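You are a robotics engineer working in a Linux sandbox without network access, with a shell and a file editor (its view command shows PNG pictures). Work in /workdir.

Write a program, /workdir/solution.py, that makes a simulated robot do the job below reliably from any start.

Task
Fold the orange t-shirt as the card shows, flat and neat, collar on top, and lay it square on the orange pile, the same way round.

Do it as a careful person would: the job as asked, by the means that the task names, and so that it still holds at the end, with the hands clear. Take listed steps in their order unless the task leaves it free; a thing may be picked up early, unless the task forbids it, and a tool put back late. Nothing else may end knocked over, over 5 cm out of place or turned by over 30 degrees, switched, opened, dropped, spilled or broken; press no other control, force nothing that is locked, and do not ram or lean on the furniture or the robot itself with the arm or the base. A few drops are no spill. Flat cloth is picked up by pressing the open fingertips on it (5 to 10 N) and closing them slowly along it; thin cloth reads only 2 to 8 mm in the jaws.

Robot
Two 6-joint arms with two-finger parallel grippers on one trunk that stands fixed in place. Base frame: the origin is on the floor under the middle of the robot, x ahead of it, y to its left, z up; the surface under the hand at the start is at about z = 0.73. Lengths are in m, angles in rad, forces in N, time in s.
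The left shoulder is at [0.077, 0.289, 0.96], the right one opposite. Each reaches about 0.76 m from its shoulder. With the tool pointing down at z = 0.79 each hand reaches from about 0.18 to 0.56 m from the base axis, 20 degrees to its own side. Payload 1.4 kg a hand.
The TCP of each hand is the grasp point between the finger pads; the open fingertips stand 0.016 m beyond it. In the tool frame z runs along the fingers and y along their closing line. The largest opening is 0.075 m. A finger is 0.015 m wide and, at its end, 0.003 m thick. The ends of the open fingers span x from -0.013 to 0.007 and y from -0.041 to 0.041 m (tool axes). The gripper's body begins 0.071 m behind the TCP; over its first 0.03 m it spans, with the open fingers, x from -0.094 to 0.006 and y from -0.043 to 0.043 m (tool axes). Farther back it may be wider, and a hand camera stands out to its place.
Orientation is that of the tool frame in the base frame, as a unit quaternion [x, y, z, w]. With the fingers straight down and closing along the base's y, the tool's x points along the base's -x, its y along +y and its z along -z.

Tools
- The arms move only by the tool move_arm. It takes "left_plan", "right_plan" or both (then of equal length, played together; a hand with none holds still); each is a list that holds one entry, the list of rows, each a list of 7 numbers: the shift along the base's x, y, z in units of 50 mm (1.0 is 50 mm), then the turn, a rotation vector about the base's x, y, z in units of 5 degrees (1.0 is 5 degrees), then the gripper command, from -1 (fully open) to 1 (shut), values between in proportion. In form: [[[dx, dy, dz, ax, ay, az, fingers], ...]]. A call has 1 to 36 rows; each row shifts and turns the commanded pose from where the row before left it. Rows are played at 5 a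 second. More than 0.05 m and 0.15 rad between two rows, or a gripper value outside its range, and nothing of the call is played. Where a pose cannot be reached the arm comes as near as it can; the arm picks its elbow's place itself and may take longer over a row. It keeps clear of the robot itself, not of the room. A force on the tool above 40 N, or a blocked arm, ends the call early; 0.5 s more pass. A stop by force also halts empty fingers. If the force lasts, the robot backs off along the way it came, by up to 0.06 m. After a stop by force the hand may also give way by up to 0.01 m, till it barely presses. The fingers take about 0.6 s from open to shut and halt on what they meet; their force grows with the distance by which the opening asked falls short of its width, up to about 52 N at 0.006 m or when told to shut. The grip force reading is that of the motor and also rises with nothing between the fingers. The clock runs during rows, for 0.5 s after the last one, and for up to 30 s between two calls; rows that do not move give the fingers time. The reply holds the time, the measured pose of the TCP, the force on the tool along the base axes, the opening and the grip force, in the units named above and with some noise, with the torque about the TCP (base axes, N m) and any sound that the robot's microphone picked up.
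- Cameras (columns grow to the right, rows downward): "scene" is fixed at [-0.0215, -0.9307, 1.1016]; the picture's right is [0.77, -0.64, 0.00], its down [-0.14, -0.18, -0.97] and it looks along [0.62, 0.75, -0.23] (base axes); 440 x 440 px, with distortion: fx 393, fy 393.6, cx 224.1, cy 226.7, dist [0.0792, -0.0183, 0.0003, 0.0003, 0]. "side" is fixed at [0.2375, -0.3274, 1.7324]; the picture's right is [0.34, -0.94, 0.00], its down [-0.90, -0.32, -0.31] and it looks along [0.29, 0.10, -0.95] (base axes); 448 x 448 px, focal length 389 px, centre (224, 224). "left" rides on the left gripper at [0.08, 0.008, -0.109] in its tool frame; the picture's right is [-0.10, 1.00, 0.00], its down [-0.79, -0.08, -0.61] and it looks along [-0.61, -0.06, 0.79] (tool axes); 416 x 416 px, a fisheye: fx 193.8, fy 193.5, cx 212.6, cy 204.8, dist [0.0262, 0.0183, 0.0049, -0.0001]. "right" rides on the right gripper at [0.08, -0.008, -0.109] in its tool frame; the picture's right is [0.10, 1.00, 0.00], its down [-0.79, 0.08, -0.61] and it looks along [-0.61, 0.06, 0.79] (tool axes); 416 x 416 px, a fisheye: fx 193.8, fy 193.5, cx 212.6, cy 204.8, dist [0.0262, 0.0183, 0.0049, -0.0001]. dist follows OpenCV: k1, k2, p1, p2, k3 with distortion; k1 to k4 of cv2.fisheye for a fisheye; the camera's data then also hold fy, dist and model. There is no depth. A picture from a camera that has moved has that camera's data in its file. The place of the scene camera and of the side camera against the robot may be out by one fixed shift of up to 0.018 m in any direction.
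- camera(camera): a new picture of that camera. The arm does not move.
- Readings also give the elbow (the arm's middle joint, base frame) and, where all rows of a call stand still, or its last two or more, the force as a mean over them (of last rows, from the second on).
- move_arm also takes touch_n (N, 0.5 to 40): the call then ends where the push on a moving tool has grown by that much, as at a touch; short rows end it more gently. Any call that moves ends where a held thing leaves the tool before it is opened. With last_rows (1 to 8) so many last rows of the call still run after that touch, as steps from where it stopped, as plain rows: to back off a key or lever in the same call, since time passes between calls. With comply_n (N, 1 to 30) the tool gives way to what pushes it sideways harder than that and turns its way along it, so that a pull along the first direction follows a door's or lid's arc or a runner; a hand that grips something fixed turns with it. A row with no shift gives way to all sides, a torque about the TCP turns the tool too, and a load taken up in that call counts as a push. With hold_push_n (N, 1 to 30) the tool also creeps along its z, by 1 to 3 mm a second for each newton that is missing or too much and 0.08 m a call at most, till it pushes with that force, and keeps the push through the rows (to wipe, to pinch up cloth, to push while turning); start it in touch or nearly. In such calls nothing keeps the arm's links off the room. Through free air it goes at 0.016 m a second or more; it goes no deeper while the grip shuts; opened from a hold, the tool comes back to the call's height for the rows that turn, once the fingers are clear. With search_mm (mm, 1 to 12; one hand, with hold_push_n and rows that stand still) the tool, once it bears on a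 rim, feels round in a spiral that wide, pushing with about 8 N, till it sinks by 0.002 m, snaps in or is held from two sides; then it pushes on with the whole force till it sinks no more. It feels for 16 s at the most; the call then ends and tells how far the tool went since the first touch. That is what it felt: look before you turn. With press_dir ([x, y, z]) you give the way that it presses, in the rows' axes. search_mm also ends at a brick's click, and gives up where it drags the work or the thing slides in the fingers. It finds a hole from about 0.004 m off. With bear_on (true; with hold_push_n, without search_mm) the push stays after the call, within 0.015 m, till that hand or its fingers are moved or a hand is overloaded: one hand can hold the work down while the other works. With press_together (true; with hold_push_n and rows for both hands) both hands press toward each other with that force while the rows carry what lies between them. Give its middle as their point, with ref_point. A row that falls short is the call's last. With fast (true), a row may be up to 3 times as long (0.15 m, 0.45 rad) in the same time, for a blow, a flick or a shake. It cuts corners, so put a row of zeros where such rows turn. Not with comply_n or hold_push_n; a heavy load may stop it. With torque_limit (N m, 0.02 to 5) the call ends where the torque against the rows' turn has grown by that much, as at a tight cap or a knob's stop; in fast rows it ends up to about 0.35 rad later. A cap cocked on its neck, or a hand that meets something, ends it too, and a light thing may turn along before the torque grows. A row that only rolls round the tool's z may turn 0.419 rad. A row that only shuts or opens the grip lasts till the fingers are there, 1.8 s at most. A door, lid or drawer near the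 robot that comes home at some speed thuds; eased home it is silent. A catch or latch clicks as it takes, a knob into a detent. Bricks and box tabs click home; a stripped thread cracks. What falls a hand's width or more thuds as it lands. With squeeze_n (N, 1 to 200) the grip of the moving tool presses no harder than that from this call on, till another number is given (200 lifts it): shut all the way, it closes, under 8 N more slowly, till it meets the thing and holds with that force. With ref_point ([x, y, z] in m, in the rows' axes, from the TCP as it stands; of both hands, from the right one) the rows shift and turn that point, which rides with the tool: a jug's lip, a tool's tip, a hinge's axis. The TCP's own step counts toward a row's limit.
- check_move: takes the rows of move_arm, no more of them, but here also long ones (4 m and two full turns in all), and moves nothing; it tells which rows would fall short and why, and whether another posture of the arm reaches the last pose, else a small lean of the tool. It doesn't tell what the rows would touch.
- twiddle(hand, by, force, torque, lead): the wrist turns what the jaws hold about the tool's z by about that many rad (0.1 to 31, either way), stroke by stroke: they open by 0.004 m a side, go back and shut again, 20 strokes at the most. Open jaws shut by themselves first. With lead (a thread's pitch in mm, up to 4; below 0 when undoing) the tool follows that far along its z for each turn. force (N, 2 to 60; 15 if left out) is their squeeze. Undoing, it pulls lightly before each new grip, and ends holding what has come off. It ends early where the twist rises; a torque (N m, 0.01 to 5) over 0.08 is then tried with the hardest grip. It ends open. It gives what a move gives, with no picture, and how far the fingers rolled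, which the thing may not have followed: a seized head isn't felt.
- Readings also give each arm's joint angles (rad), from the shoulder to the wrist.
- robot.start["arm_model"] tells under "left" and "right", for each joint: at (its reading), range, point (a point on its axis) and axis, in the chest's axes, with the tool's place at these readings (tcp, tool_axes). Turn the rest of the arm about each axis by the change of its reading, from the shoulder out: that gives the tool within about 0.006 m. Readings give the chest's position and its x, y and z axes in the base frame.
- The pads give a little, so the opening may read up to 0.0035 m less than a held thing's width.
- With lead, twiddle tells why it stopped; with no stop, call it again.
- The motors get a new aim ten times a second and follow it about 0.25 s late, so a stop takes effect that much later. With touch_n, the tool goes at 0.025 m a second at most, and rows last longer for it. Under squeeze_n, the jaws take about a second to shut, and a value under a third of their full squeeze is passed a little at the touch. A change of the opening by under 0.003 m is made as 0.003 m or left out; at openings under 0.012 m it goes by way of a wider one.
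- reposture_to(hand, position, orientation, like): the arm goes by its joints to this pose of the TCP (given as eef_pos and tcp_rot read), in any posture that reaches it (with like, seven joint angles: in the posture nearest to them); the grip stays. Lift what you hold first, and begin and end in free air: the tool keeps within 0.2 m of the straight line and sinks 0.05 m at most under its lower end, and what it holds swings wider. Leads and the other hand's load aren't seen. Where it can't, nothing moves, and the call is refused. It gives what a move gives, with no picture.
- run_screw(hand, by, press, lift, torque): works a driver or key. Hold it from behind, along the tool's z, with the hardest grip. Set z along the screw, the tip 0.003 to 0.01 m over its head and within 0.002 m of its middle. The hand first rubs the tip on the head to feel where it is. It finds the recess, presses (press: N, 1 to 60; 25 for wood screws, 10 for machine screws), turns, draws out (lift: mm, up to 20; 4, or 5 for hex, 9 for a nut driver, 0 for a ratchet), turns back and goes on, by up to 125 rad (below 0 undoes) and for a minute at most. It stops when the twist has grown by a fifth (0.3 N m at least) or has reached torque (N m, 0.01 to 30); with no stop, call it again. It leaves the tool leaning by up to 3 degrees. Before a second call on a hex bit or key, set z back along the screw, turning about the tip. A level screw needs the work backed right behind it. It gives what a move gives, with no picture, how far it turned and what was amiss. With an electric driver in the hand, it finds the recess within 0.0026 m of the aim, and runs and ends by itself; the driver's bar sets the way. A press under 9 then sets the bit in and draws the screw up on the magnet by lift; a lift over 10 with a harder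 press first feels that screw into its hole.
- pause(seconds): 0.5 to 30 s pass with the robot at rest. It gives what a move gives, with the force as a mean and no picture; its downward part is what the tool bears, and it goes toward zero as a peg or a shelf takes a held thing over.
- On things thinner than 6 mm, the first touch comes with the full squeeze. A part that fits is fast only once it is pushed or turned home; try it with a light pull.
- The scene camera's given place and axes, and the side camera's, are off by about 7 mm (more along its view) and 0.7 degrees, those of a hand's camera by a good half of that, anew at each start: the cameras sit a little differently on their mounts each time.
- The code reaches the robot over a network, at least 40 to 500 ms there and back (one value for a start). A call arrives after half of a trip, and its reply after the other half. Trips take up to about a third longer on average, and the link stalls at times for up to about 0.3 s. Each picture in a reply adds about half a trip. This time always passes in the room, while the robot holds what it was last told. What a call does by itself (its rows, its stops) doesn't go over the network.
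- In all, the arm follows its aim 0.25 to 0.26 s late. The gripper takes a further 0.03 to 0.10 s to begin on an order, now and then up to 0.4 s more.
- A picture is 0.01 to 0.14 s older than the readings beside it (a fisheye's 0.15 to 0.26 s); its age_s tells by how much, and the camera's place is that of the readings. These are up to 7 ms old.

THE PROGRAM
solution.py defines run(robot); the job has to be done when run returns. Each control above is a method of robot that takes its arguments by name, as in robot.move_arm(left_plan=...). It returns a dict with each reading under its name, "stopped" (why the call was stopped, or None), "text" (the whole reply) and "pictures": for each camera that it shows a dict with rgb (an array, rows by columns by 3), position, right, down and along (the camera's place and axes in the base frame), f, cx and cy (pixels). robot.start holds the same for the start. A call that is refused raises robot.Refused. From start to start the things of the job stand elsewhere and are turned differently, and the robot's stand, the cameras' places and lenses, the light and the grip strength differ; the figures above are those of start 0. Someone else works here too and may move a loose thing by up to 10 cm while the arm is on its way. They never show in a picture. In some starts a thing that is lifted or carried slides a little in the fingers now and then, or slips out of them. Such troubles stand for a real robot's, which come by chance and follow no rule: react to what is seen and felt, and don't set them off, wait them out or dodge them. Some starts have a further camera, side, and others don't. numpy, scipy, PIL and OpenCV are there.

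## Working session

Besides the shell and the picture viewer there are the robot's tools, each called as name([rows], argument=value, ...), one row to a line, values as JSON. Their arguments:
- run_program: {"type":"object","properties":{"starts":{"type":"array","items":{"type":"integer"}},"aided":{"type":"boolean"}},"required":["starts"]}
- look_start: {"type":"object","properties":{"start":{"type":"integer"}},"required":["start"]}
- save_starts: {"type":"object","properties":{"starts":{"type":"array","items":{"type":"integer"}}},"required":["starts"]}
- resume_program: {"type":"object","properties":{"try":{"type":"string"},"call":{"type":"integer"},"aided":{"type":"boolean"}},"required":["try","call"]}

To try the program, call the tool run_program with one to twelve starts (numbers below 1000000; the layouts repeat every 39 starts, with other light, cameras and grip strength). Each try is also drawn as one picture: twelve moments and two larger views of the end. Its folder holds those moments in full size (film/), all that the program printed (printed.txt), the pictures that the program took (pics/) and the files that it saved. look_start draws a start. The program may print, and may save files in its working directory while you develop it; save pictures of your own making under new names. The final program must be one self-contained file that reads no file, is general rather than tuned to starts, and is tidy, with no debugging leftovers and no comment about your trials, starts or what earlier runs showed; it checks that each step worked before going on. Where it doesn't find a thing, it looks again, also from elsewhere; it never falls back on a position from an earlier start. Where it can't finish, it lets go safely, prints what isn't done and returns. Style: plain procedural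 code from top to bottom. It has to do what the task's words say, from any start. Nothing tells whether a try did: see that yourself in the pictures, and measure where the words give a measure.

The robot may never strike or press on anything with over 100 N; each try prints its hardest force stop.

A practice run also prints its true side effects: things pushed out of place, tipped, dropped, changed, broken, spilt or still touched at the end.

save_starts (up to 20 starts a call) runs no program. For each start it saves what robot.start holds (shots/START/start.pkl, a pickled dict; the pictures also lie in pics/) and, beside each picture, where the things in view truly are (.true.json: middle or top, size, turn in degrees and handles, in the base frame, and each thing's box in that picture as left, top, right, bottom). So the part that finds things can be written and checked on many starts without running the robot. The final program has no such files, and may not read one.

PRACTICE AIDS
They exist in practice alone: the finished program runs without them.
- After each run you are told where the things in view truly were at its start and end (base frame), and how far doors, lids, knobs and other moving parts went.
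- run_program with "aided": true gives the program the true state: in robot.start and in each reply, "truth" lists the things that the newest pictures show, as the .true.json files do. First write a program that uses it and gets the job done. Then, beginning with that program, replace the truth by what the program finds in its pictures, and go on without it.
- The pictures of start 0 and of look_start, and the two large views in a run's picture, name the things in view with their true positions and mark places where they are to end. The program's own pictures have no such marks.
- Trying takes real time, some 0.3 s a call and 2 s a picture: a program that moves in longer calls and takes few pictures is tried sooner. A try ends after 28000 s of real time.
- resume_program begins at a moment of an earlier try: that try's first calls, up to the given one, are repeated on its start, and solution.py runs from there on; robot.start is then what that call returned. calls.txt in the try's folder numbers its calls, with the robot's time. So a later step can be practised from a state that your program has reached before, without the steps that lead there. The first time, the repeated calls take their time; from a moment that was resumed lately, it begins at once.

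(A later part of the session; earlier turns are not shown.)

```bash
cd /workdir && wc -l src/*.py && cat src/a_core.py
```

```text
  523 src/a_core.py
  206 src/b_hands.py
  334 src/c_job.py
 1063 total
"""Fold the orange t-shirt as the card shows and lay it on the orange pile."""
import re
from types import SimpleNamespace

import cv2
import numpy as np
from scipy.optimize import least_squares
from scipy.spatial.transform import Rotation as Rot

HANDS = ('left', 'right')
SIDE = {'left': 1, 'right': -1}
UP = np.array([0.0, 0.0, 1.0])
TABLE = 0.73
CLOTH = 0.003

# The arm: link lengths, and the wrist's centre and the fingertips in the tool frame.
SHOULDER_OUT, UPPER_ARM, FOREARM, WRIST_LINK, ELBOW_OFFSET = 0.02, 0.264, 0.2524, 0.074, 0.24
WRIST = np.array([-0.044, 0.0, -0.1666])
TIP = np.array([0.003, 0.0, 0.016])
OPEN_TIPS = np.array([[0.006, -0.0393, 0.016], [0.006, 0.0393, 0.016]])
BODY = np.array([[x, y, -0.075] for x in (-0.094, 0.006) for y in (-0.043, 0.043)])
PLATE = 0.165, 0.89
WIDEST = 0.075
STIFFNESS = np.array([80, 80, 80, 20, 10, 10])
FRICTION = np.radians([0.3, 1.05, 0.85, 0.75, 0.5, 0.65])

# Half of the flat shirt's outline: along it from the middle of the hem, and across it.
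HALF = [(0, 0.182), (0.296, 0.182), (0.282, 0.221), (0.383, 0.285), (0.451, 0.169),
        (0.489, 0.07), (0.5, 0.059), (0.489, 0.037)]
NECK, MIDDLE = 0.484, (0.25, 0)
OUTLINE = np.array(HALF + [(NECK, 0)] + [(x, -y) for x, y in HALF[::-1]])

# The outlines on the way to the card's size (LENGTH is from the fold to the neck), and the pile's.
HALF_WIDTH, LENGTH = 0.1015, 0.233
ONE_SIDE_IN = np.vstack([[(0, HALF_WIDTH + 0.002), (0.474, HALF_WIDTH + 0.002)], OUTLINE[5:]])
STRIP = np.vstack([[(0, HALF_WIDTH), (0.474, HALF_WIDTH)], OUTLINE[5:12], [(0.474, -HALF_WIDTH), (0, -HALF_WIDTH)]])
SQUARE = np.array([(-1, 1), (1, 1), (1, -1), (-1, -1)])
PACKET, PILE = SQUARE * [0.12, 0.1035], SQUARE * [0.1145, 0.102]
PACKET_RIM, PILE_RIM, PILE_TOP = TABLE + 0.011, TABLE + 0.03, TABLE + 0.041

# What the jaws read at the least on cloth, and on both halves of the packet.
HELD, BOTH_HALVES = 0.0012, 0.005

# The turn-over: the cloth that the jaws gather, where along the pile the hands begin, where that cloth should end,
# and the hands' height at the end.
PLEAT, LAY_START, LAY_END, LAY_HEIGHT = 0.064, -0.155, 0.122, PILE_TOP + 0.023
HEM_END, HEM_SWEEP = 0.768, 0.027

# The postures from which the flat shirt is seen: place of the left hand, yaw, tilt and the tilt's bearing.
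POSTURES = ((0.31, 0.12, 0.84, 0, 0, 0), (0.43, 0.16, 0.86, 45, 12, -20), (0.56, 0.17, 1.05, 0, 50, -10),
            (0.58, 0.13, 0.86, -15, 35, -15), (0.46, 0.24, 0.88, -45, 0, 0), (0.31, 0.17, 0.87, -95, 0, 0),
            (0.42, 0.19, 0.97, -90, 15, -90))

# An arm's error: six joint offsets, four joints' sag per N m, a shift, and its camera's mount.
ERROR_MEAN = np.r_[0, -0.032, 0.04, 0, 0, 0, 0.0012, -0.0036, 0.0128, 0.018, 0, 0, 0.0025, 0, 0, 0, 0, -0.002, 0]
ERROR_SPREAD = np.r_[0.015, 0.025, 0.025, 0.06, 0.03, 0.04, 0.002, 0.002, 0.005, 0.008, 0.004, 0.008, 0.005,
                     [0.004] * 3, [0.006] * 3]

S = SimpleNamespace()


class Failed(Exception):
    """A step did not work and cannot be made good."""


    """A step has to begin anew, with a fresh look."""


# ---------------------------------------------------------------- the arms

def unit(v):
    return np.asarray(v, float) / max(np.linalg.norm(v), 1e-9)


def turn(rotvec):
    return Rot.from_rotvec(rotvec).as_matrix()


def rotvec(matrix):
    return Rot.from_matrix(matrix).as_rotvec()


def tool(yaw=0.0, tilt=0.0, toward=0.0):
    """Fingers down and closing along y, turned by yaw, then tilted to point toward a bearing (degrees)."""
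    a = np.radians(toward)
    lean = turn(np.radians(tilt) * np.array([np.sin(a), -np.cos(a), 0]))
    return lean @ turn(np.radians(yaw) * UP) @ np.diag([-1.0, 1.0, -1.0])


def bearing(hand, point):
    """The direction from the arm's base to a point, in degrees."""
    d = np.asarray(point)[:2] - S.base[hand][:2]
    return np.degrees(np.arctan2(d[1], d[0]))


def chain(hand, p, R):
    """The joints' places and axes at a TCP pose, and the room left to the arm's limits (m)."""
    wrist = p + R @ WRIST
    out = unit((wrist - S.base[hand]) * [1, 1, 0])
    pitch = np.cross(UP, out)
    link = unit(R[:, 2] - (R[:, 2] @ pitch) * pitch)
    shoulder = S.base[hand] + SHOULDER_OUT * out
    fourth = wrist - WRIST_LINK * link
    d = fourth - shoulder
    span = np.linalg.norm(d)
    cosine = (UPPER_ARM ** 2 + span ** 2 - FOREARM ** 2) / (2 * UPPER_ARM * span)
    rise = np.arctan2(d[2], d @ out) + np.arccos(np.clip(cosine, -1, 1))
    elbow = shoulder + UPPER_ARM * (np.cos(rise) * out + np.sin(rise) * UP)
    fore = unit(fourth - elbow)
    bend = np.arctan2(np.cross(fore, link) @ pitch, fore @ link) - ELBOW_OFFSET
    across = np.cross(pitch, link)
    roll = np.arccos(np.clip(R[:, 0] @ across, -1, 1))
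    room = min(UPPER_ARM + FOREARM - span, 0.15 * (1.536 - abs(bend)), 0.15 * (2.059 - roll))
    points = np.array([S.base[hand], shoulder, elbow, fourth, wrist, wrist])
    return points, np.array([UP, pitch, pitch, pitch, across, R[:, 2]]), room


def joint_basis(hand, p, R):
    """How each joint's offset and sag shifts and turns the tool at this pose (6 x 10)."""
    points, axes, _ = chain(hand, p, R)
    twists = np.hstack([np.cross(axes, p - points), axes])
    centres = np.array([(points[1] + points[2]) / 2, (points[2] + points[3]) / 2, points[4],
                        p + R @ [-0.04, 0, -0.08]])
    weights = -9.81 * np.outer([1.3, 1.0, 0.85, 0.7], UP)
    loads = [np.cross(centres[j - 1:] - points[j], weights[j - 1:]).sum(0) @ axes[j] for j in range(1, 5)]
    return np.vstack([twists, twists[1:5] * np.array(loads)[:, None]]).T


def error_basis(hand, p, R):
    """The same, with shifts counted from the middle of the work, and a free shift (6 x 13)."""
    return np.hstack([joint_basis(hand, p, R) - S.middle[hand], np.eye(6, 3)])


def true_pose(hand, p, R):
    """Where the fingertips really are when the TCP reads p, R."""
    e = error_basis(hand, p, R) @ S.error[hand][:13]
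    R = turn(e[3:]) @ R
    return p + e[:3] + R @ TIP, R


def read_pose(hand, tip, R):
    """What the TCP has to read for the fingertips to be at tip, R."""
    p, Q = np.asarray(tip, float) - R @ TIP, R
    for _ in range(2):
        e = error_basis(hand, p, Q) @ S.error[hand][:13]
        p, Q = np.asarray(tip) - R @ TIP - e[:3], turn(-e[3:]) @ R
    return p, Q


def room(hand, tip, R):
    """What a pose leaves to the arm's limits and, for the hand's body, wrist and camera, to the table and the robot."""
    parts = tip + (np.vstack([BODY, WRIST, S.mount[hand][0]]) - TIP) @ R.T
    clear = np.minimum(parts[:, 2] - TABLE, np.maximum(parts[:, 0] - PLATE[0], parts[:, 2] - PLATE[1]))
    return min(chain(hand, *read_pose(hand, tip, R))[2], (clear - [0, 0, 0, 0, 0.04, 0.02]).min())


def reachable(hand, tip, R, axes=None):
    """The orientation nearest to R in which the fingertips reach a place with room to spare."""
    axes = [[np.cos(a), np.sin(a), 0] for a in np.radians(np.arange(0, 360, 30))] if axes is None else axes
    best = room(hand, tip, R), R
    for angle in np.radians(np.arange(3, 76, 3)):
        if best[0] < 0.018:
            options = [turn(angle * np.asarray(axis)) @ R for axis in axes]
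            best = max([best] + [(room(hand, tip, Q), Q) for Q in options], key=lambda option: option[0])
    return best[1]


def reading(hand):
    return np.array(S.now[hand + '_eef_pos']), Rot.from_quat(S.now[hand + '_tcp_rot']).as_matrix()


def where(hand):
    return true_pose(hand, *reading(hand))


def width(hand):
    return S.now[hand + '_grip_width']


def begin(robot):
    S.robot, S.now, S.expected = robot, robot.start, None
    S.base, S.middle, S.mount, S.error, S.aim, S.opening, S.goal = ({} for _ in range(7))
    for hand in HANDS:
        model, picture = robot.start['arm_model'][hand], robot.start['pictures'][hand]
        S.base[hand] = np.array([*model['point'][0][:2], model['point'][1][2]]) + robot.start['chest position']
        S.middle[hand] = joint_basis(hand, np.array([0.35, 0.15 * SIDE[hand], 0.85]), tool())
        S.middle[hand][3:] = 0
        p, R = reading(hand)
        S.mount[hand] = R.T @ (picture['position'] - p), R.T @ camera_axes(picture)
        S.error[hand] = ERROR_MEAN * 0
        S.aim[hand] = p, R
        S.opening[hand] = WIDEST
        S.goal[hand] = (*where(hand), WIDEST, 0.0)


def rows_between(old, new, fast):
    """Equal rows that take each hand from its old (TCP place, orientation) to its new one, with an opening."""
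    shifts = {hand: np.r_[(p - old[hand][0]) / 0.05, np.degrees(rotvec(R @ old[hand][1].T)) / 5]
              for hand, (p, R, _) in new.items()}
    size = max(max(np.linalg.norm(d[:3]) / 0.99, np.linalg.norm(d[3:]) / 1.7) for d in shifts.values())
    parts = 1 + int(size / (3 if fast else 1))
    return [{hand: [*map(float, d / parts), float(np.clip(1 - 2 * new[hand][2] / WIDEST, -1, 1))]
             for hand, d in shifts.items()}] * parts


def play(steps, fast=False):
    """Play each hand's list of (TCP place, orientation, opening). One stop, or a few short rows, are passed over."""
    todo, trouble = [dict(zip(steps, poses)) for poses in zip(*steps.values())], 0
    while todo:
        rows, owners = [], []
        for index, (old, new) in enumerate(zip([S.aim] + todo, todo)):
            rows += rows_between(old, new, fast)
            owners += [index] * (len(rows) - len(owners))
        rows = rows[:36] if len(rows) <= 36 else rows[:owners.index(owners[36])]
        S.now = S.robot.move_arm(fast=fast, **{hand + '_plan': [[row[hand] for row in rows]] for hand in steps})
        cut = re.search(r'(?:stopped in|as the arm can:) row (\d+)', S.now['text'])
        rows = rows[:max(int(cut.group(1)), 1)] if cut else rows
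        for hand in steps:
            for row in np.array([row[hand] for row in rows]):
                S.aim[hand] = S.aim[hand][0] + 0.05 * row[:3], turn(np.radians(5 * row[3:6])) @ S.aim[hand][1]
            if S.now['stopped'] or hand + ' hand out of reach' in S.now['text']:
                S.aim[hand] = reading(hand)
            S.opening[hand] = todo[owners[len(rows) - 1]][hand][2]
        if cut and 'left the tool' not in S.now['text']:
            trouble += 4 if S.now['stopped'] else 1
        if trouble > 7:
            raise Failed(S.now['stopped'] or 'a place was out of reach')
        todo = todo[owners[len(rows) - 1] + 1:]


def swing(hand, tip, old, new):
    """The turn from one orientation to another: the long way round where the short one meets the wrist's stop."""
    short = rotvec(new @ old.T)
    ways = [short, short - 2 * np.pi * unit(short)][:1 + (np.linalg.norm(short) > 2.1)]
    return max(ways, key=lambda way: room(hand, tip, turn(way / 2) @ old))


def jacobian(hand, p, R):
    points, axes, _ = chain(hand, p, R)
    return np.hstack([np.cross(axes, p - points), axes]).T


def joint_change(hand, old, new):
    """The change of the joint angles between two TCP poses that lie close together."""
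    twist = np.r_[new[0] - old[0], rotvec(new[1] @ old[1].T)]
    return np.linalg.lstsq(jacobian(hand, *old), twist, rcond=1e-3)[0]


def give(hand, p, R, push):
    """How far the joints give way when the fingertips push down with a force."""
    points, axes, _ = chain(hand, p, R)
    return -push * np.cross(axes, p + R @ TIP - points)[:, 2] / STIFFNESS


def move(paths, speed=0.22, rest=0):
    """Lead the fingertips through waypoints (place, orientation, opening, push); None keeps the last one's."""
    at, last, lead, bounds, steps = {}, {}, {}, {}, {}
    for hand in paths:
        at[hand], last[hand], steps[hand] = (*where(hand), S.opening[hand], S.goal[hand][3]), reading(hand), []
        lead[hand] = joint_change(hand, last[hand], S.aim[hand]) - give(hand, *last[hand], S.goal[hand][3])
        bounds[hand] = np.clip(lead[hand], -1.6 * FRICTION, -FRICTION), np.clip(lead[hand], FRICTION, 1.6 * FRICTION)
    for waypoints in zip(*paths.values()):
        for hand, given in zip(paths, waypoints):
            tip, R, opening, push = (old if new is None else np.asarray(new, float)
                                     for old, new in zip(S.goal[hand], (*given, None, None, None)))
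            S.goal[hand] = tip, reachable(hand, tip, R), opening, push
        spin = {hand: swing(hand, S.goal[hand][0], at[hand][1], S.goal[hand][1]) for hand in paths}
        count = int(np.ceil(max(max(np.linalg.norm(S.goal[hand][0] - at[hand][0]) / (0.2 * speed),
                                    np.linalg.norm(spin[hand]) / max(0.13, 0.4 * speed),
                                    abs(S.goal[hand][3] - at[hand][3]) / 4.1, 1) for hand in paths)))
        for hand in paths:
            (p0, R0, w0, f0), (p1, _, w1, f1) = at[hand], S.goal[hand]
            for t in np.arange(1, count + 1) / count:
                p, R = read_pose(hand, p0 + t * (p1 - p0), turn(t * spin[hand]) @ R0)
                lead[hand] = np.clip(lead[hand] + 2 * joint_change(hand, last[hand], (p, R)), *bounds[hand])
                ahead = jacobian(hand, p, R) @ (lead[hand] + give(hand, p, R, f0 + t * (f1 - f0)))
                steps[hand].append((p + ahead[:3], turn(ahead[3:]) @ R, float(w0 + t * (w1 - w0))))
                last[hand] = p, R
            at[hand] = S.goal[hand]
    for hand in paths:
        steps[hand] += steps[hand][-1:] * rest
    play(steps, speed > 0.25)


def settle(hands, tolerance=0.003, tries=2):
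    """Work off what the soft joints leave between the fingertips and their goals."""
    for _ in range(tries):
        off = [hand for hand in hands if np.linalg.norm(where(hand)[0] - S.goal[hand][0]) > tolerance]
        if off:
            move({hand: [S.goal[hand]] for hand in off}, rest=1)


# ---------------------------------------------------------------- the cameras

def camera_axes(picture):
    return np.array([picture['right'], picture['down'], picture['along']]).T


def lens_angle(picture, t):
    k = picture['dist']
    return 1 + t ** 2 * (k[0] + t ** 2 * (k[1] + t ** 2 * (k[2] + t ** 2 * k[3])))


def rays(picture, pixels):
    """Directions in the camera's frame through the pixels of a hand's fisheye."""
    d = (np.asarray(pixels, float) - [picture['cx'], picture['cy']]) / [picture['f'], picture['fy']]
    r = np.maximum(np.linalg.norm(d, axis=-1), 1e-9)
    t = r.copy()
    for _ in range(15):
        t = r / lens_angle(picture, t)
    return np.concatenate([d * (np.sin(t) / r)[..., None], np.cos(t)[..., None]], -1)


def pixels(picture, d):
    """Pixels of directions in the camera's frame."""
    r = np.maximum(np.hypot(d[..., 0], d[..., 1]), 1e-9)
    t = np.minimum(np.arctan2(r, d[..., 2]), 1.7)
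    scale = (t * lens_angle(picture, t) / r)[..., None]
    return d[..., :2] * scale * [picture['f'], picture['fy']] + [picture['cx'], picture['cy']]


def orange(rgb):
    """How orange each pixel is: 0 for the table, 1 for cloth."""
    r, g, b = np.moveaxis(rgb.astype(np.float32), -1, 0)
    return np.clip(np.minimum.reduce([((r - b) / (r + 8) - 0.25) / 0.5, (r - 35) / 30, (r / (g + 1) - 1.0) / 0.3]), 0, 1)


def make_view(hand, picture):
    """A hand's picture with its cloth, what the robot hides of the table, and the cloth's rim."""
    rgb = picture['rgb']
    cloth = orange(rgb)
    rows, columns = np.indices(cloth.shape)
    hidden = ((rgb.max(-1) < 75) & (cloth < 0.3)).astype(np.uint8)
    hidden = cv2.dilate(cv2.morphologyEx(hidden, cv2.MORPH_OPEN, np.ones((2, 2))), np.ones((7, 7))) > 0
    hidden |= np.hypot(columns - picture['cx'], rows - picture['cy']) > 1.11 * picture['f']
    hidden[:3] = hidden[-3:] = hidden[:, :3] = hidden[:, -3:] = True
    fine = (cv2.resize(cloth, None, fx=4, fy=4, interpolation=cv2.INTER_LINEAR) > 0.5).astype(np.uint8)
    contours = cv2.findContours(fine, cv2.RETR_EXTERNAL, cv2.CHAIN_APPROX_NONE)[0]
    rim = np.vstack([np.zeros((0, 2))] + [(c[::8, 0] + 0.5) / 4 for c in contours if cv2.contourArea(c) > 16 * 60])
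    rim = rim[~hidden[rim[:, 1].astype(int), rim[:, 0].astype(int)]]
    R = camera_axes(picture) @ S.mount[hand][1].T
    R = Rot.from_matrix(R).as_matrix()
    p = picture['position'] - R @ S.mount[hand][0]
    return SimpleNamespace(hand=hand, picture=picture, cloth=cloth, hidden=hidden, rim=rays(picture, rim),
                           p=p, R=R, basis=error_basis(hand, p, R))


def take(*hands):
    return [make_view(hand, S.robot.camera(camera=hand)['pictures'][hand]) for hand in hands]


def mount(hand, error):
    return S.mount[hand][0] + error[13:16], turn(error[16:19]) @ S.mount[hand][1]


def eye(view, error=None):
    """The true place and axes of the camera that took a view."""
    error = S.error[view.hand] if error is None else error
    e = view.basis @ error[:13]
    R = turn(e[3:]) @ view.R
    place, axes = mount(view.hand, error)
    return view.p + e[:3] + R @ place, R @ axes


def on_plane(place, directions, z):
    """Where rays meet a level plane, and how many radians of the view a metre there fills."""
    down = np.maximum(-directions[:, 2], 0.05)
    distance = (place[2] - z) / down
    return place[:2] + directions[:, :2] * distance[:, None], np.minimum(1, 1.5 * down) / distance


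def rim_points(view, z=TABLE + CLOTH):
    place, axes = eye(view)
    return on_plane(place, view.rim @ axes.T, z)


def sample(view, image, points):
    """An image of the view looked up at points of the room (rows x columns x 3)."""
    place, axes = eye(view)
    uv = pixels(view.picture, (points - place) @ axes).astype(np.float32) - 0.5
    return cv2.remap(image, uv[..., 0], uv[..., 1], cv2.INTER_LINEAR, borderMode=cv2.BORDER_REPLICATE)


def plan_view(views, xy, z=TABLE + CLOTH):
    """For a grid of points on a level plane: how orange the views show them, and whether any shows them."""
    points = np.concatenate([xy, np.full(xy.shape[:2] + (1,), z)], -1)
    total, weight = np.zeros(xy.shape[:2]), np.zeros(xy.shape[:2])
    for view in views:
        d = points - eye(view)[0]
        w = (1 - sample(view, view.hidden.astype(np.float32), points)) * (d[..., 2] / (d ** 2).sum(-1)) ** 4
        total += w * sample(view, view.cloth, points)
        weight += w
    return total / np.maximum(weight, 1e-9), weight > 1e-3


def grid(x0, x1, y0, y1, step):
    return np.stack(np.meshgrid(np.arange(x0, x1, step), np.arange(y0, y1, step), indexing='ij'), -1)


# ---------------------------------------------------------------- the flat shirt, and the arms' errors

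def spin2(angle):
    return np.array([[np.cos(angle), -np.sin(angle)], [np.sin(angle), np.cos(angle)]])


def placed(frame, local):
    """Points of a frame (x, y, angle) on the table, in the base frame."""
    return np.asarray(local, float) @ spin2(frame[2]).T + frame[:2]


def local_to(frame, points):
    return (np.asarray(points, float) - frame[:2]) @ spin2(frame[2])


def outline_distance(outline, points):
    """Signed distance of points from an outline; below 0 inside."""
    edges = np.roll(outline, -1, 0) - outline
    dx, dy = points[:, :1] - outline[:, 0], points[:, 1:] - outline[:, 1]
    t = np.clip((dx * edges[:, 0] + dy * edges[:, 1]) / (edges ** 2).sum(1), 0, 1)
    distance = np.sqrt(((dx - t * edges[:, 0]) ** 2 + (dy - t * edges[:, 1]) ** 2).min(1))
    crossed = ((dy < 0) != (dy < edges[:, 1])) & ((dx * edges[:, 1] - dy * edges[:, 0]) * edges[:, 1] < 0)
    return np.where(crossed.sum(1) % 2, -distance, distance)


def spot(views, outline, angles, z=TABLE + CLOTH, allowed=None):
    """The frame in which an outline best covers the orange in the views, and how well it does."""
    step, middle = 0.01, (outline.min(0) + outline.max(0)) / 2
    xy, patch = grid(-0.3, 1.2, -1.1, 1.0, step), grid(-0.4, 0.4001, -0.4, 0.4001, step)
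    cloth, seen = plan_view(views, xy, z)
    evidence = np.where(seen, 2 * cloth - 1, 0).astype(np.float32)
    centres = xy[40:-40, 40:-40]
    best = (-np.inf, None)
    for angle in angles:
        d = outline_distance(outline, patch.reshape(-1, 2) @ spin2(angle) + middle).reshape(patch.shape[:2])
        template = np.where(d < 0, 1, np.where(d < 0.04, -1, 0)).astype(np.float32)
        score = cv2.matchTemplate(evidence, template, cv2.TM_CCORR) / np.abs(template).sum()
        if allowed:
            score[~allowed(centres)] = -1
        i, j = np.unravel_index(score.argmax(), score.shape)
        if score[i, j] > best[0]:
            best = score[i, j], np.r_[centres[i, j] - spin2(angle) @ middle, angle]
    return best[1], best[0]


def rim_of(views, z):
    """The cloth's rim on a level plane as the views show it from fairly near."""
    points, fill = map(np.concatenate, zip(*[rim_points(view, z) for view in views]))
    return points[fill > 1.5]


def refine(points, outline, frame):
    """The frame in which an outline fits the rim points near it best."""
    for gate in (0.03, 0.015):
        near = points[np.abs(outline_distance(outline, local_to(frame, points))) < gate]
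        if len(near) > 20:
            frame = least_squares(lambda f: outline_distance(outline, local_to(f, near)), frame,
                                  loss='cauchy', f_scale=gate / 5, x_scale=[1, 1, 4]).x
    return frame


def edge(points, a, b, gate=0.03):
    """The two ends of the straight edge that the rim shows near the line from a to b."""
    a, b = np.asarray(a, float), np.asarray(b, float)
    along = unit(b - a)
    across = np.array([-along[1], along[0]])
    t, d = (points - a) @ along / np.linalg.norm(b - a), (points - a) @ across
    near = (t > 0) & (t < 1) & (np.abs(d) < gate)
    if near.sum() < 8:
        return np.array([a, b])
    t, d = t[near], d[near]
    ends = least_squares(lambda e: np.r_[e[0] + t * (e[1] - e[0]) - d, 0.2 * (e[1] - e[0])], [np.median(d)] * 2,
                         loss='cauchy', f_scale=0.003).x
    return np.array([a + ends[0] * across, b + ends[1] * across])


def find_fingertips(view):
    """The pixels of the two open fingertips in a view."""
    place, axes = S.mount[view.hand]
    found = []
    for u, v in np.round(pixels(view.picture, (OPEN_TIPS - place) @ axes)).astype(int):
        window = cv2.resize(view.picture['rgb'][v - 20:v + 20, u - 20:u + 20], None, fx=4, fy=4,
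                            interpolation=cv2.INTER_CUBIC).max(-1).astype(float)
        dark = window < 0.5 * (np.percentile(window, 3) + np.percentile(window, 40))
        labels = cv2.connectedComponents(dark.astype(np.uint8))[1]
        rows, columns = np.nonzero(labels == np.bincount(np.r_[0, labels[-1][labels[-1] > 0]]).argmax())
        found.append(np.array([columns[rows <= rows.min() + 3].mean() + 0.5, rows.min()]) / 4 + [u - 20, v - 20])
    return np.array(found)


def calibrate(views, frame):
    """Fit both arms' errors and the shirt's frame so that the views agree; return these and each view's miss."""
    tips = {hand: np.median([find_fingertips(v) for v in views if v.hand == hand], 0) for hand in HANDS}
    lens = {v.hand: v.picture for v in views}
    size = len(ERROR_MEAN)

    def errors(x):
        return dict(zip(HANDS, ERROR_MEAN + x[3:].reshape(2, size) * ERROR_SPREAD))

    def misses(x, rims):
        error, out = errors(x), []
        for view, rim in zip(views, rims):
            place, axes = eye(view, error[view.hand])
            points, fill = on_plane(place, rim @ axes.T, TABLE + CLOTH)
            out.append(np.array([outline_distance(OUTLINE, local_to(frame + 0.02 * x[:3], points)), np.minimum(0.3 * fill, 1.5)]))
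        return out

    def residuals(x, rims, weights, scale):
        miss = np.hstack(misses(x, rims))[0] * weights
        out = [np.sign(miss) * np.sqrt(np.log1p((miss / scale) ** 2)) * scale / max(scale, 0.004), x[3:]]
        for hand, error in errors(x).items():
            place, axes = mount(hand, error)
            out.append((pixels(lens[hand], (OPEN_TIPS - place) @ axes) - tips[hand]).ravel() / 0.5)
        return np.concatenate(out)

    x = np.zeros(3 + 2 * size)
    everything = [view.rim for view in views]
    for gate, scale, stride in ((0.09, 0.025, 6), (0.08, 0.015, 5), (0.04, 0.008, 4), (0.02, 0.004, 3), (0.012, 0.002, 2)):
        rims = [rim[(np.abs(miss) < gate) & (weight > 0.35)][::stride]
                for rim, (miss, weight) in zip(everything, misses(x, everything))]
        x = least_squares(residuals, x, args=(rims, np.hstack(misses(x, rims))[1], scale), max_nfev=10).x
    left = [np.abs(miss * weight)[np.abs(miss) < 0.04] for miss, weight in misses(x, everything)]
    return frame + 0.02 * x[:3], errors(x), np.array([np.median(m) if len(m) > 20 else np.nan for m in left])
```

```bash
cd /workdir && cat src/b_hands.py
```

```text
# ---------------------------------------------------------------- looking

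def at_height(xy, z):
    return np.array([xy[0], xy[1], z])


def point(frame, u, v, z):
    return at_height(placed(frame, [u, v]), z)


def direction(frame, u, v):
    return at_height(spin2(frame[2]) @ [u, v], 0)


def frame_at(centre, angle, local_centre):
    return np.r_[np.asarray(centre) - spin2(angle) @ local_centre, angle]


def crossing(one, other):
    """Where two lines, each given by two points, cross."""
    (a, b), (c, d) = np.asarray(one, float), np.asarray(other, float)
    return a + np.linalg.solve(np.array([b - a, c - d]).T, c - a)[0] * (b - a)


def beside(line, u):
    """How far across its frame a line lies at u."""
    return crossing(line, [(u, 0), (u, 1)])[1]


def facing(hand, lean=0.0, yaw=0.0):
    """Closing along x with the camera outboard, leaning toward the other hand, then turned by yaw (degrees)."""
    return tool(yaw - 90 * SIDE[hand], lean, yaw - 90 * SIDE[hand])


def tilted(R, degrees, onward):
    """R, tilted so that the fingers point that much further onward."""
    return turn(np.radians(degrees) * np.cross(onward, UP)) @ R


def raised(hand, z=0.82):
    """A waypoint straight above the fingertips."""
    return at_height(where(hand)[0], max(where(hand)[0][2], z)), None, None, 0


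def survey():
    """Look at the flat shirt from many postures and learn the arms' errors from it; return its frame and the views."""
    for x, z in ((0.36, 0.99), (0.44, 1.05), (0.32, 1.08)):
        move({hand: [((x, 0.17 * s, z), tool(0, 10), WIDEST)] for hand, s in SIDE.items()}, rest=3)
        views = take(*HANDS)
        frame, cover = spot(views, OUTLINE, np.radians(np.arange(-180, 180, 6)))
        if cover < 0.35:
            continue
        middle = np.clip(placed(frame, MIDDLE)[1], -0.1, 0.1)
        for x, y, z, yaw, tilt, toward in POSTURES:
            move({hand: [((x, middle + s * y, z), tool(s * yaw, tilt, s * toward))] for hand, s in SIDE.items()},
                 rest=3)
            views += take(*HANDS)
        frame, errors, misses = calibrate(views, frame)
        if np.sum(~(misses < 0.003)) < 2:
            S.error = errors
            return frame, views
    raise Failed('no flat shirt was found')


def look(centre):
    """Pictures of both hands from above a place on the table."""
    x = np.clip(centre[0], 0.3, 0.5)
    move({hand: [raised(hand), ((x, centre[1] + 0.19 * s, 0.97), facing(hand, 15), WIDEST)]
          for hand, s in SIDE.items()}, speed=0.24, rest=3)
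    return take(*HANDS)


def near(centre, radius):
    return lambda xy: np.linalg.norm(xy - centre, axis=-1) < radius


def find(outline, guess, z):
    """Look for the shirt, of this outline, around a guess; return its frame and its rim in that frame."""
    centre, views = placed(guess, (outline.min(0) + outline.max(0)) / 2), []
    for aside in ((0, 0), (-0.08, 0.06), (0.04, -0.08)):
        views += look(centre + aside)
        frame, cover = spot(views, outline, guess[2] + np.radians(np.arange(-40, 41, 4)), z, near(centre, 0.15))
        if cover > 0.65:
            rim = rim_of(views, z)
            frame = refine(rim, outline, frame)
            rim = local_to(frame, rim)
            S.expected = outline, frame, z
            return frame, rim[np.abs(outline_distance(outline, rim)) < 0.06]
    raise Failed('the shirt does not lie in the shape that it should have')


def look_right(places):
    """Pictures of the right hand, pointing down, from above these (place, yaw)."""
    views = []
    for xy, yaw in places:
        move({'right': [raised('right', 0.9), (at_height(xy, 0.985), tool(yaw), WIDEST)]}, rest=3)
        views += take('right')
    return views


def find_pile(views, shirt, radius):
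    """The frame of the pile, which lies beyond a radius from the shirt; more pictures are taken where need be."""
    def apart(xy):
        return ~near(shirt, radius)(xy)

    for more in ([], [((0.36, -0.3), 0), ((0.4, -0.45), 0)], [((0.5, -0.35), -60), ((0.3, -0.5), -90)]):
        views = views + look_right(more)
        frame, cover = spot(views, PILE, np.radians(np.arange(-44, 45, 4)), PILE_RIM, apart)
        if cover > 0.45:
            return refine(rim_of(views, PILE_RIM), PILE, frame)
    raise Failed('the pile was not found')


def agreement(views, outline, frame, z):
    """The share of the table beside an outline's edges, close to the hands, that the views show as it should be."""
    xy = grid(0.1, 0.9, -0.7, 0.7, 0.007)
    cloth, seen = plan_view(views, xy, z)
    use = seen & np.any([near(view.p[:2], 0.13)(xy) for view in views], 0)
    d = outline_distance(outline, local_to(frame, xy[use]))
    right = ((cloth[use] > 0.5) == (d < 0))[(np.abs(d) > 0.015) & (np.abs(d) < 0.06)]
    return right.mean() if len(right) > 50 else 1.0


# ---------------------------------------------------------------- handling cloth

def paths(*poses):
    """Each hand's waypoints out of a sequence of poses of both."""
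    return {hand: [pose[hand] for pose in poses] for hand in poses[0]}


def touch_down(grips, opening, push):
    """Set the fingertips down at their (place, orientation) and press, unless the shirt has moved since the look."""
    move({hand: [(tip + 0.08 * UP, R, opening, 0)] for hand, (tip, R) in grips.items()}, rest=2)
    if S.expected and agreement(take(*grips), *S.expected) < 0.9:
        raise Again('the shirt was not where it had been seen')
    S.expected = None
    move({hand: [(tip + z * UP,) for z in (0.035, 0.018, 0.013)] for hand, (tip, R) in grips.items()}, rest=1)
    settle(grips, 0.004, 1)
    if any(np.linalg.norm(where(hand)[0] - tip - 0.013 * UP) > 0.02 for hand, (tip, R) in grips.items()):
        raise Again('a hand did not get to the cloth')
    move({hand: [(tip + 0.006 * UP,), (tip,), (None, None, None, push)] for hand, (tip, R) in grips.items()}, rest=1)


def holding(least=HELD):
    return all(width(hand) > least for hand in HANDS)


def check_hold():
    if not holding():
        raise Failed('the shirt slipped out of the fingers')


def pinch(grips, opening, push=7, least=HELD):
    """Press the open fingertips on the cloth, close them slowly along it, and lift a little."""
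    touch_down(grips, opening, push)
    play({hand: [(S.aim[hand][0] - 0.0004 * (k % 2) * UP, S.aim[hand][1], (1 - t) * opening)
                 for k, t in enumerate((0.2, 0.4, 0.6, 0.8, 1, 1, 1), 1)] for hand in grips})
    tips = {hand: where(hand)[0] for hand in grips}
    move({hand: [(tip, None, 0, 2), (tip + 0.002 * UP, None, 0, 0), (tip + 0.006 * UP,), (tip + 0.018 * UP,)]
          for hand, tip in tips.items()}, rest=1)
    if not holding(least):
        move({hand: [(tip + 0.006 * UP,), (None, None, opening / 2), (None, None, opening), (tip + 0.04 * UP,)]
              for hand, tip in tips.items()}, speed=0.1)
        raise Again('the fingers did not get hold of the cloth')


def grip_span():
    """The place midway between the hands, and half their distance."""
    left, right = where('left')[0][:2], where('right')[0][:2]
    return (left + right) / 2, np.linalg.norm(left - right) / 2


def let_go(onward, opening, sweep):
    """Open with the trailing finger at rest, let it sweep the pinched edge onward, and lift the fingers clear."""
    ways = {}
    for hand in HANDS:
        tip, R = S.goal[hand][:2]
        aside = R[:, 1] * np.sign(R[:, 1] @ onward) * opening / 2
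        for angle in np.radians(np.arange(0, 80, 5)):
            end = tip + aside + (turn(SIDE[hand] * angle * UP) * (sweep + opening / 2) - np.eye(3) * opening / 2) @ onward
            if room(hand, end, reachable(hand, end, R)) > 0.002:
                break
        ways[hand] = [(tip + t * aside, R, t * opening, 0) for t in (0.35, 0.7, 1)]
        ways[hand] += [(end + z * UP,) for z in (0, 0.01, 0.06)]
    move(ways, speed=0.09)


def slide(frame, middle, stops, spots, z, lean=0.0, follow=1.0):
    """Slide the cloth under shut fingertips at its spots (place, orientation), its middle going through stops."""
    def pose(hand, at):
        place, R = spots[hand]
        return point(at, *place, z), tilted(turn(follow * (at[2] - frame[2]) * UP) @ R, lean, [0, -SIDE[hand], 0])

    touch_down({hand: pose(hand, frame) for hand in spots}, 0, 4)
    last, frames = np.r_[placed(frame, middle), frame[2]], []
    for stop in np.array(stops):
        count = int(np.ceil(abs(stop[2] - last[2]) / 0.125 + 0.001))
        frames += [frame_at((x, y), angle, middle) for x, y, angle in np.linspace(last, stop, count + 1)[1:]]
        last = stop
    move({hand: [pose(hand, at) for at in frames] for hand in spots}, speed=0.18, rest=1)
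    tips = {hand: at_height(where(hand)[0], z) for hand in spots}
    move({hand: [(tip + 0.005 * UP, None, None, 0), (tip + 0.04 * UP,), (tip + [0, 0.05 * SIDE[hand], 0.07],)]
          for hand, tip in tips.items()})
    return frames[-1]
```

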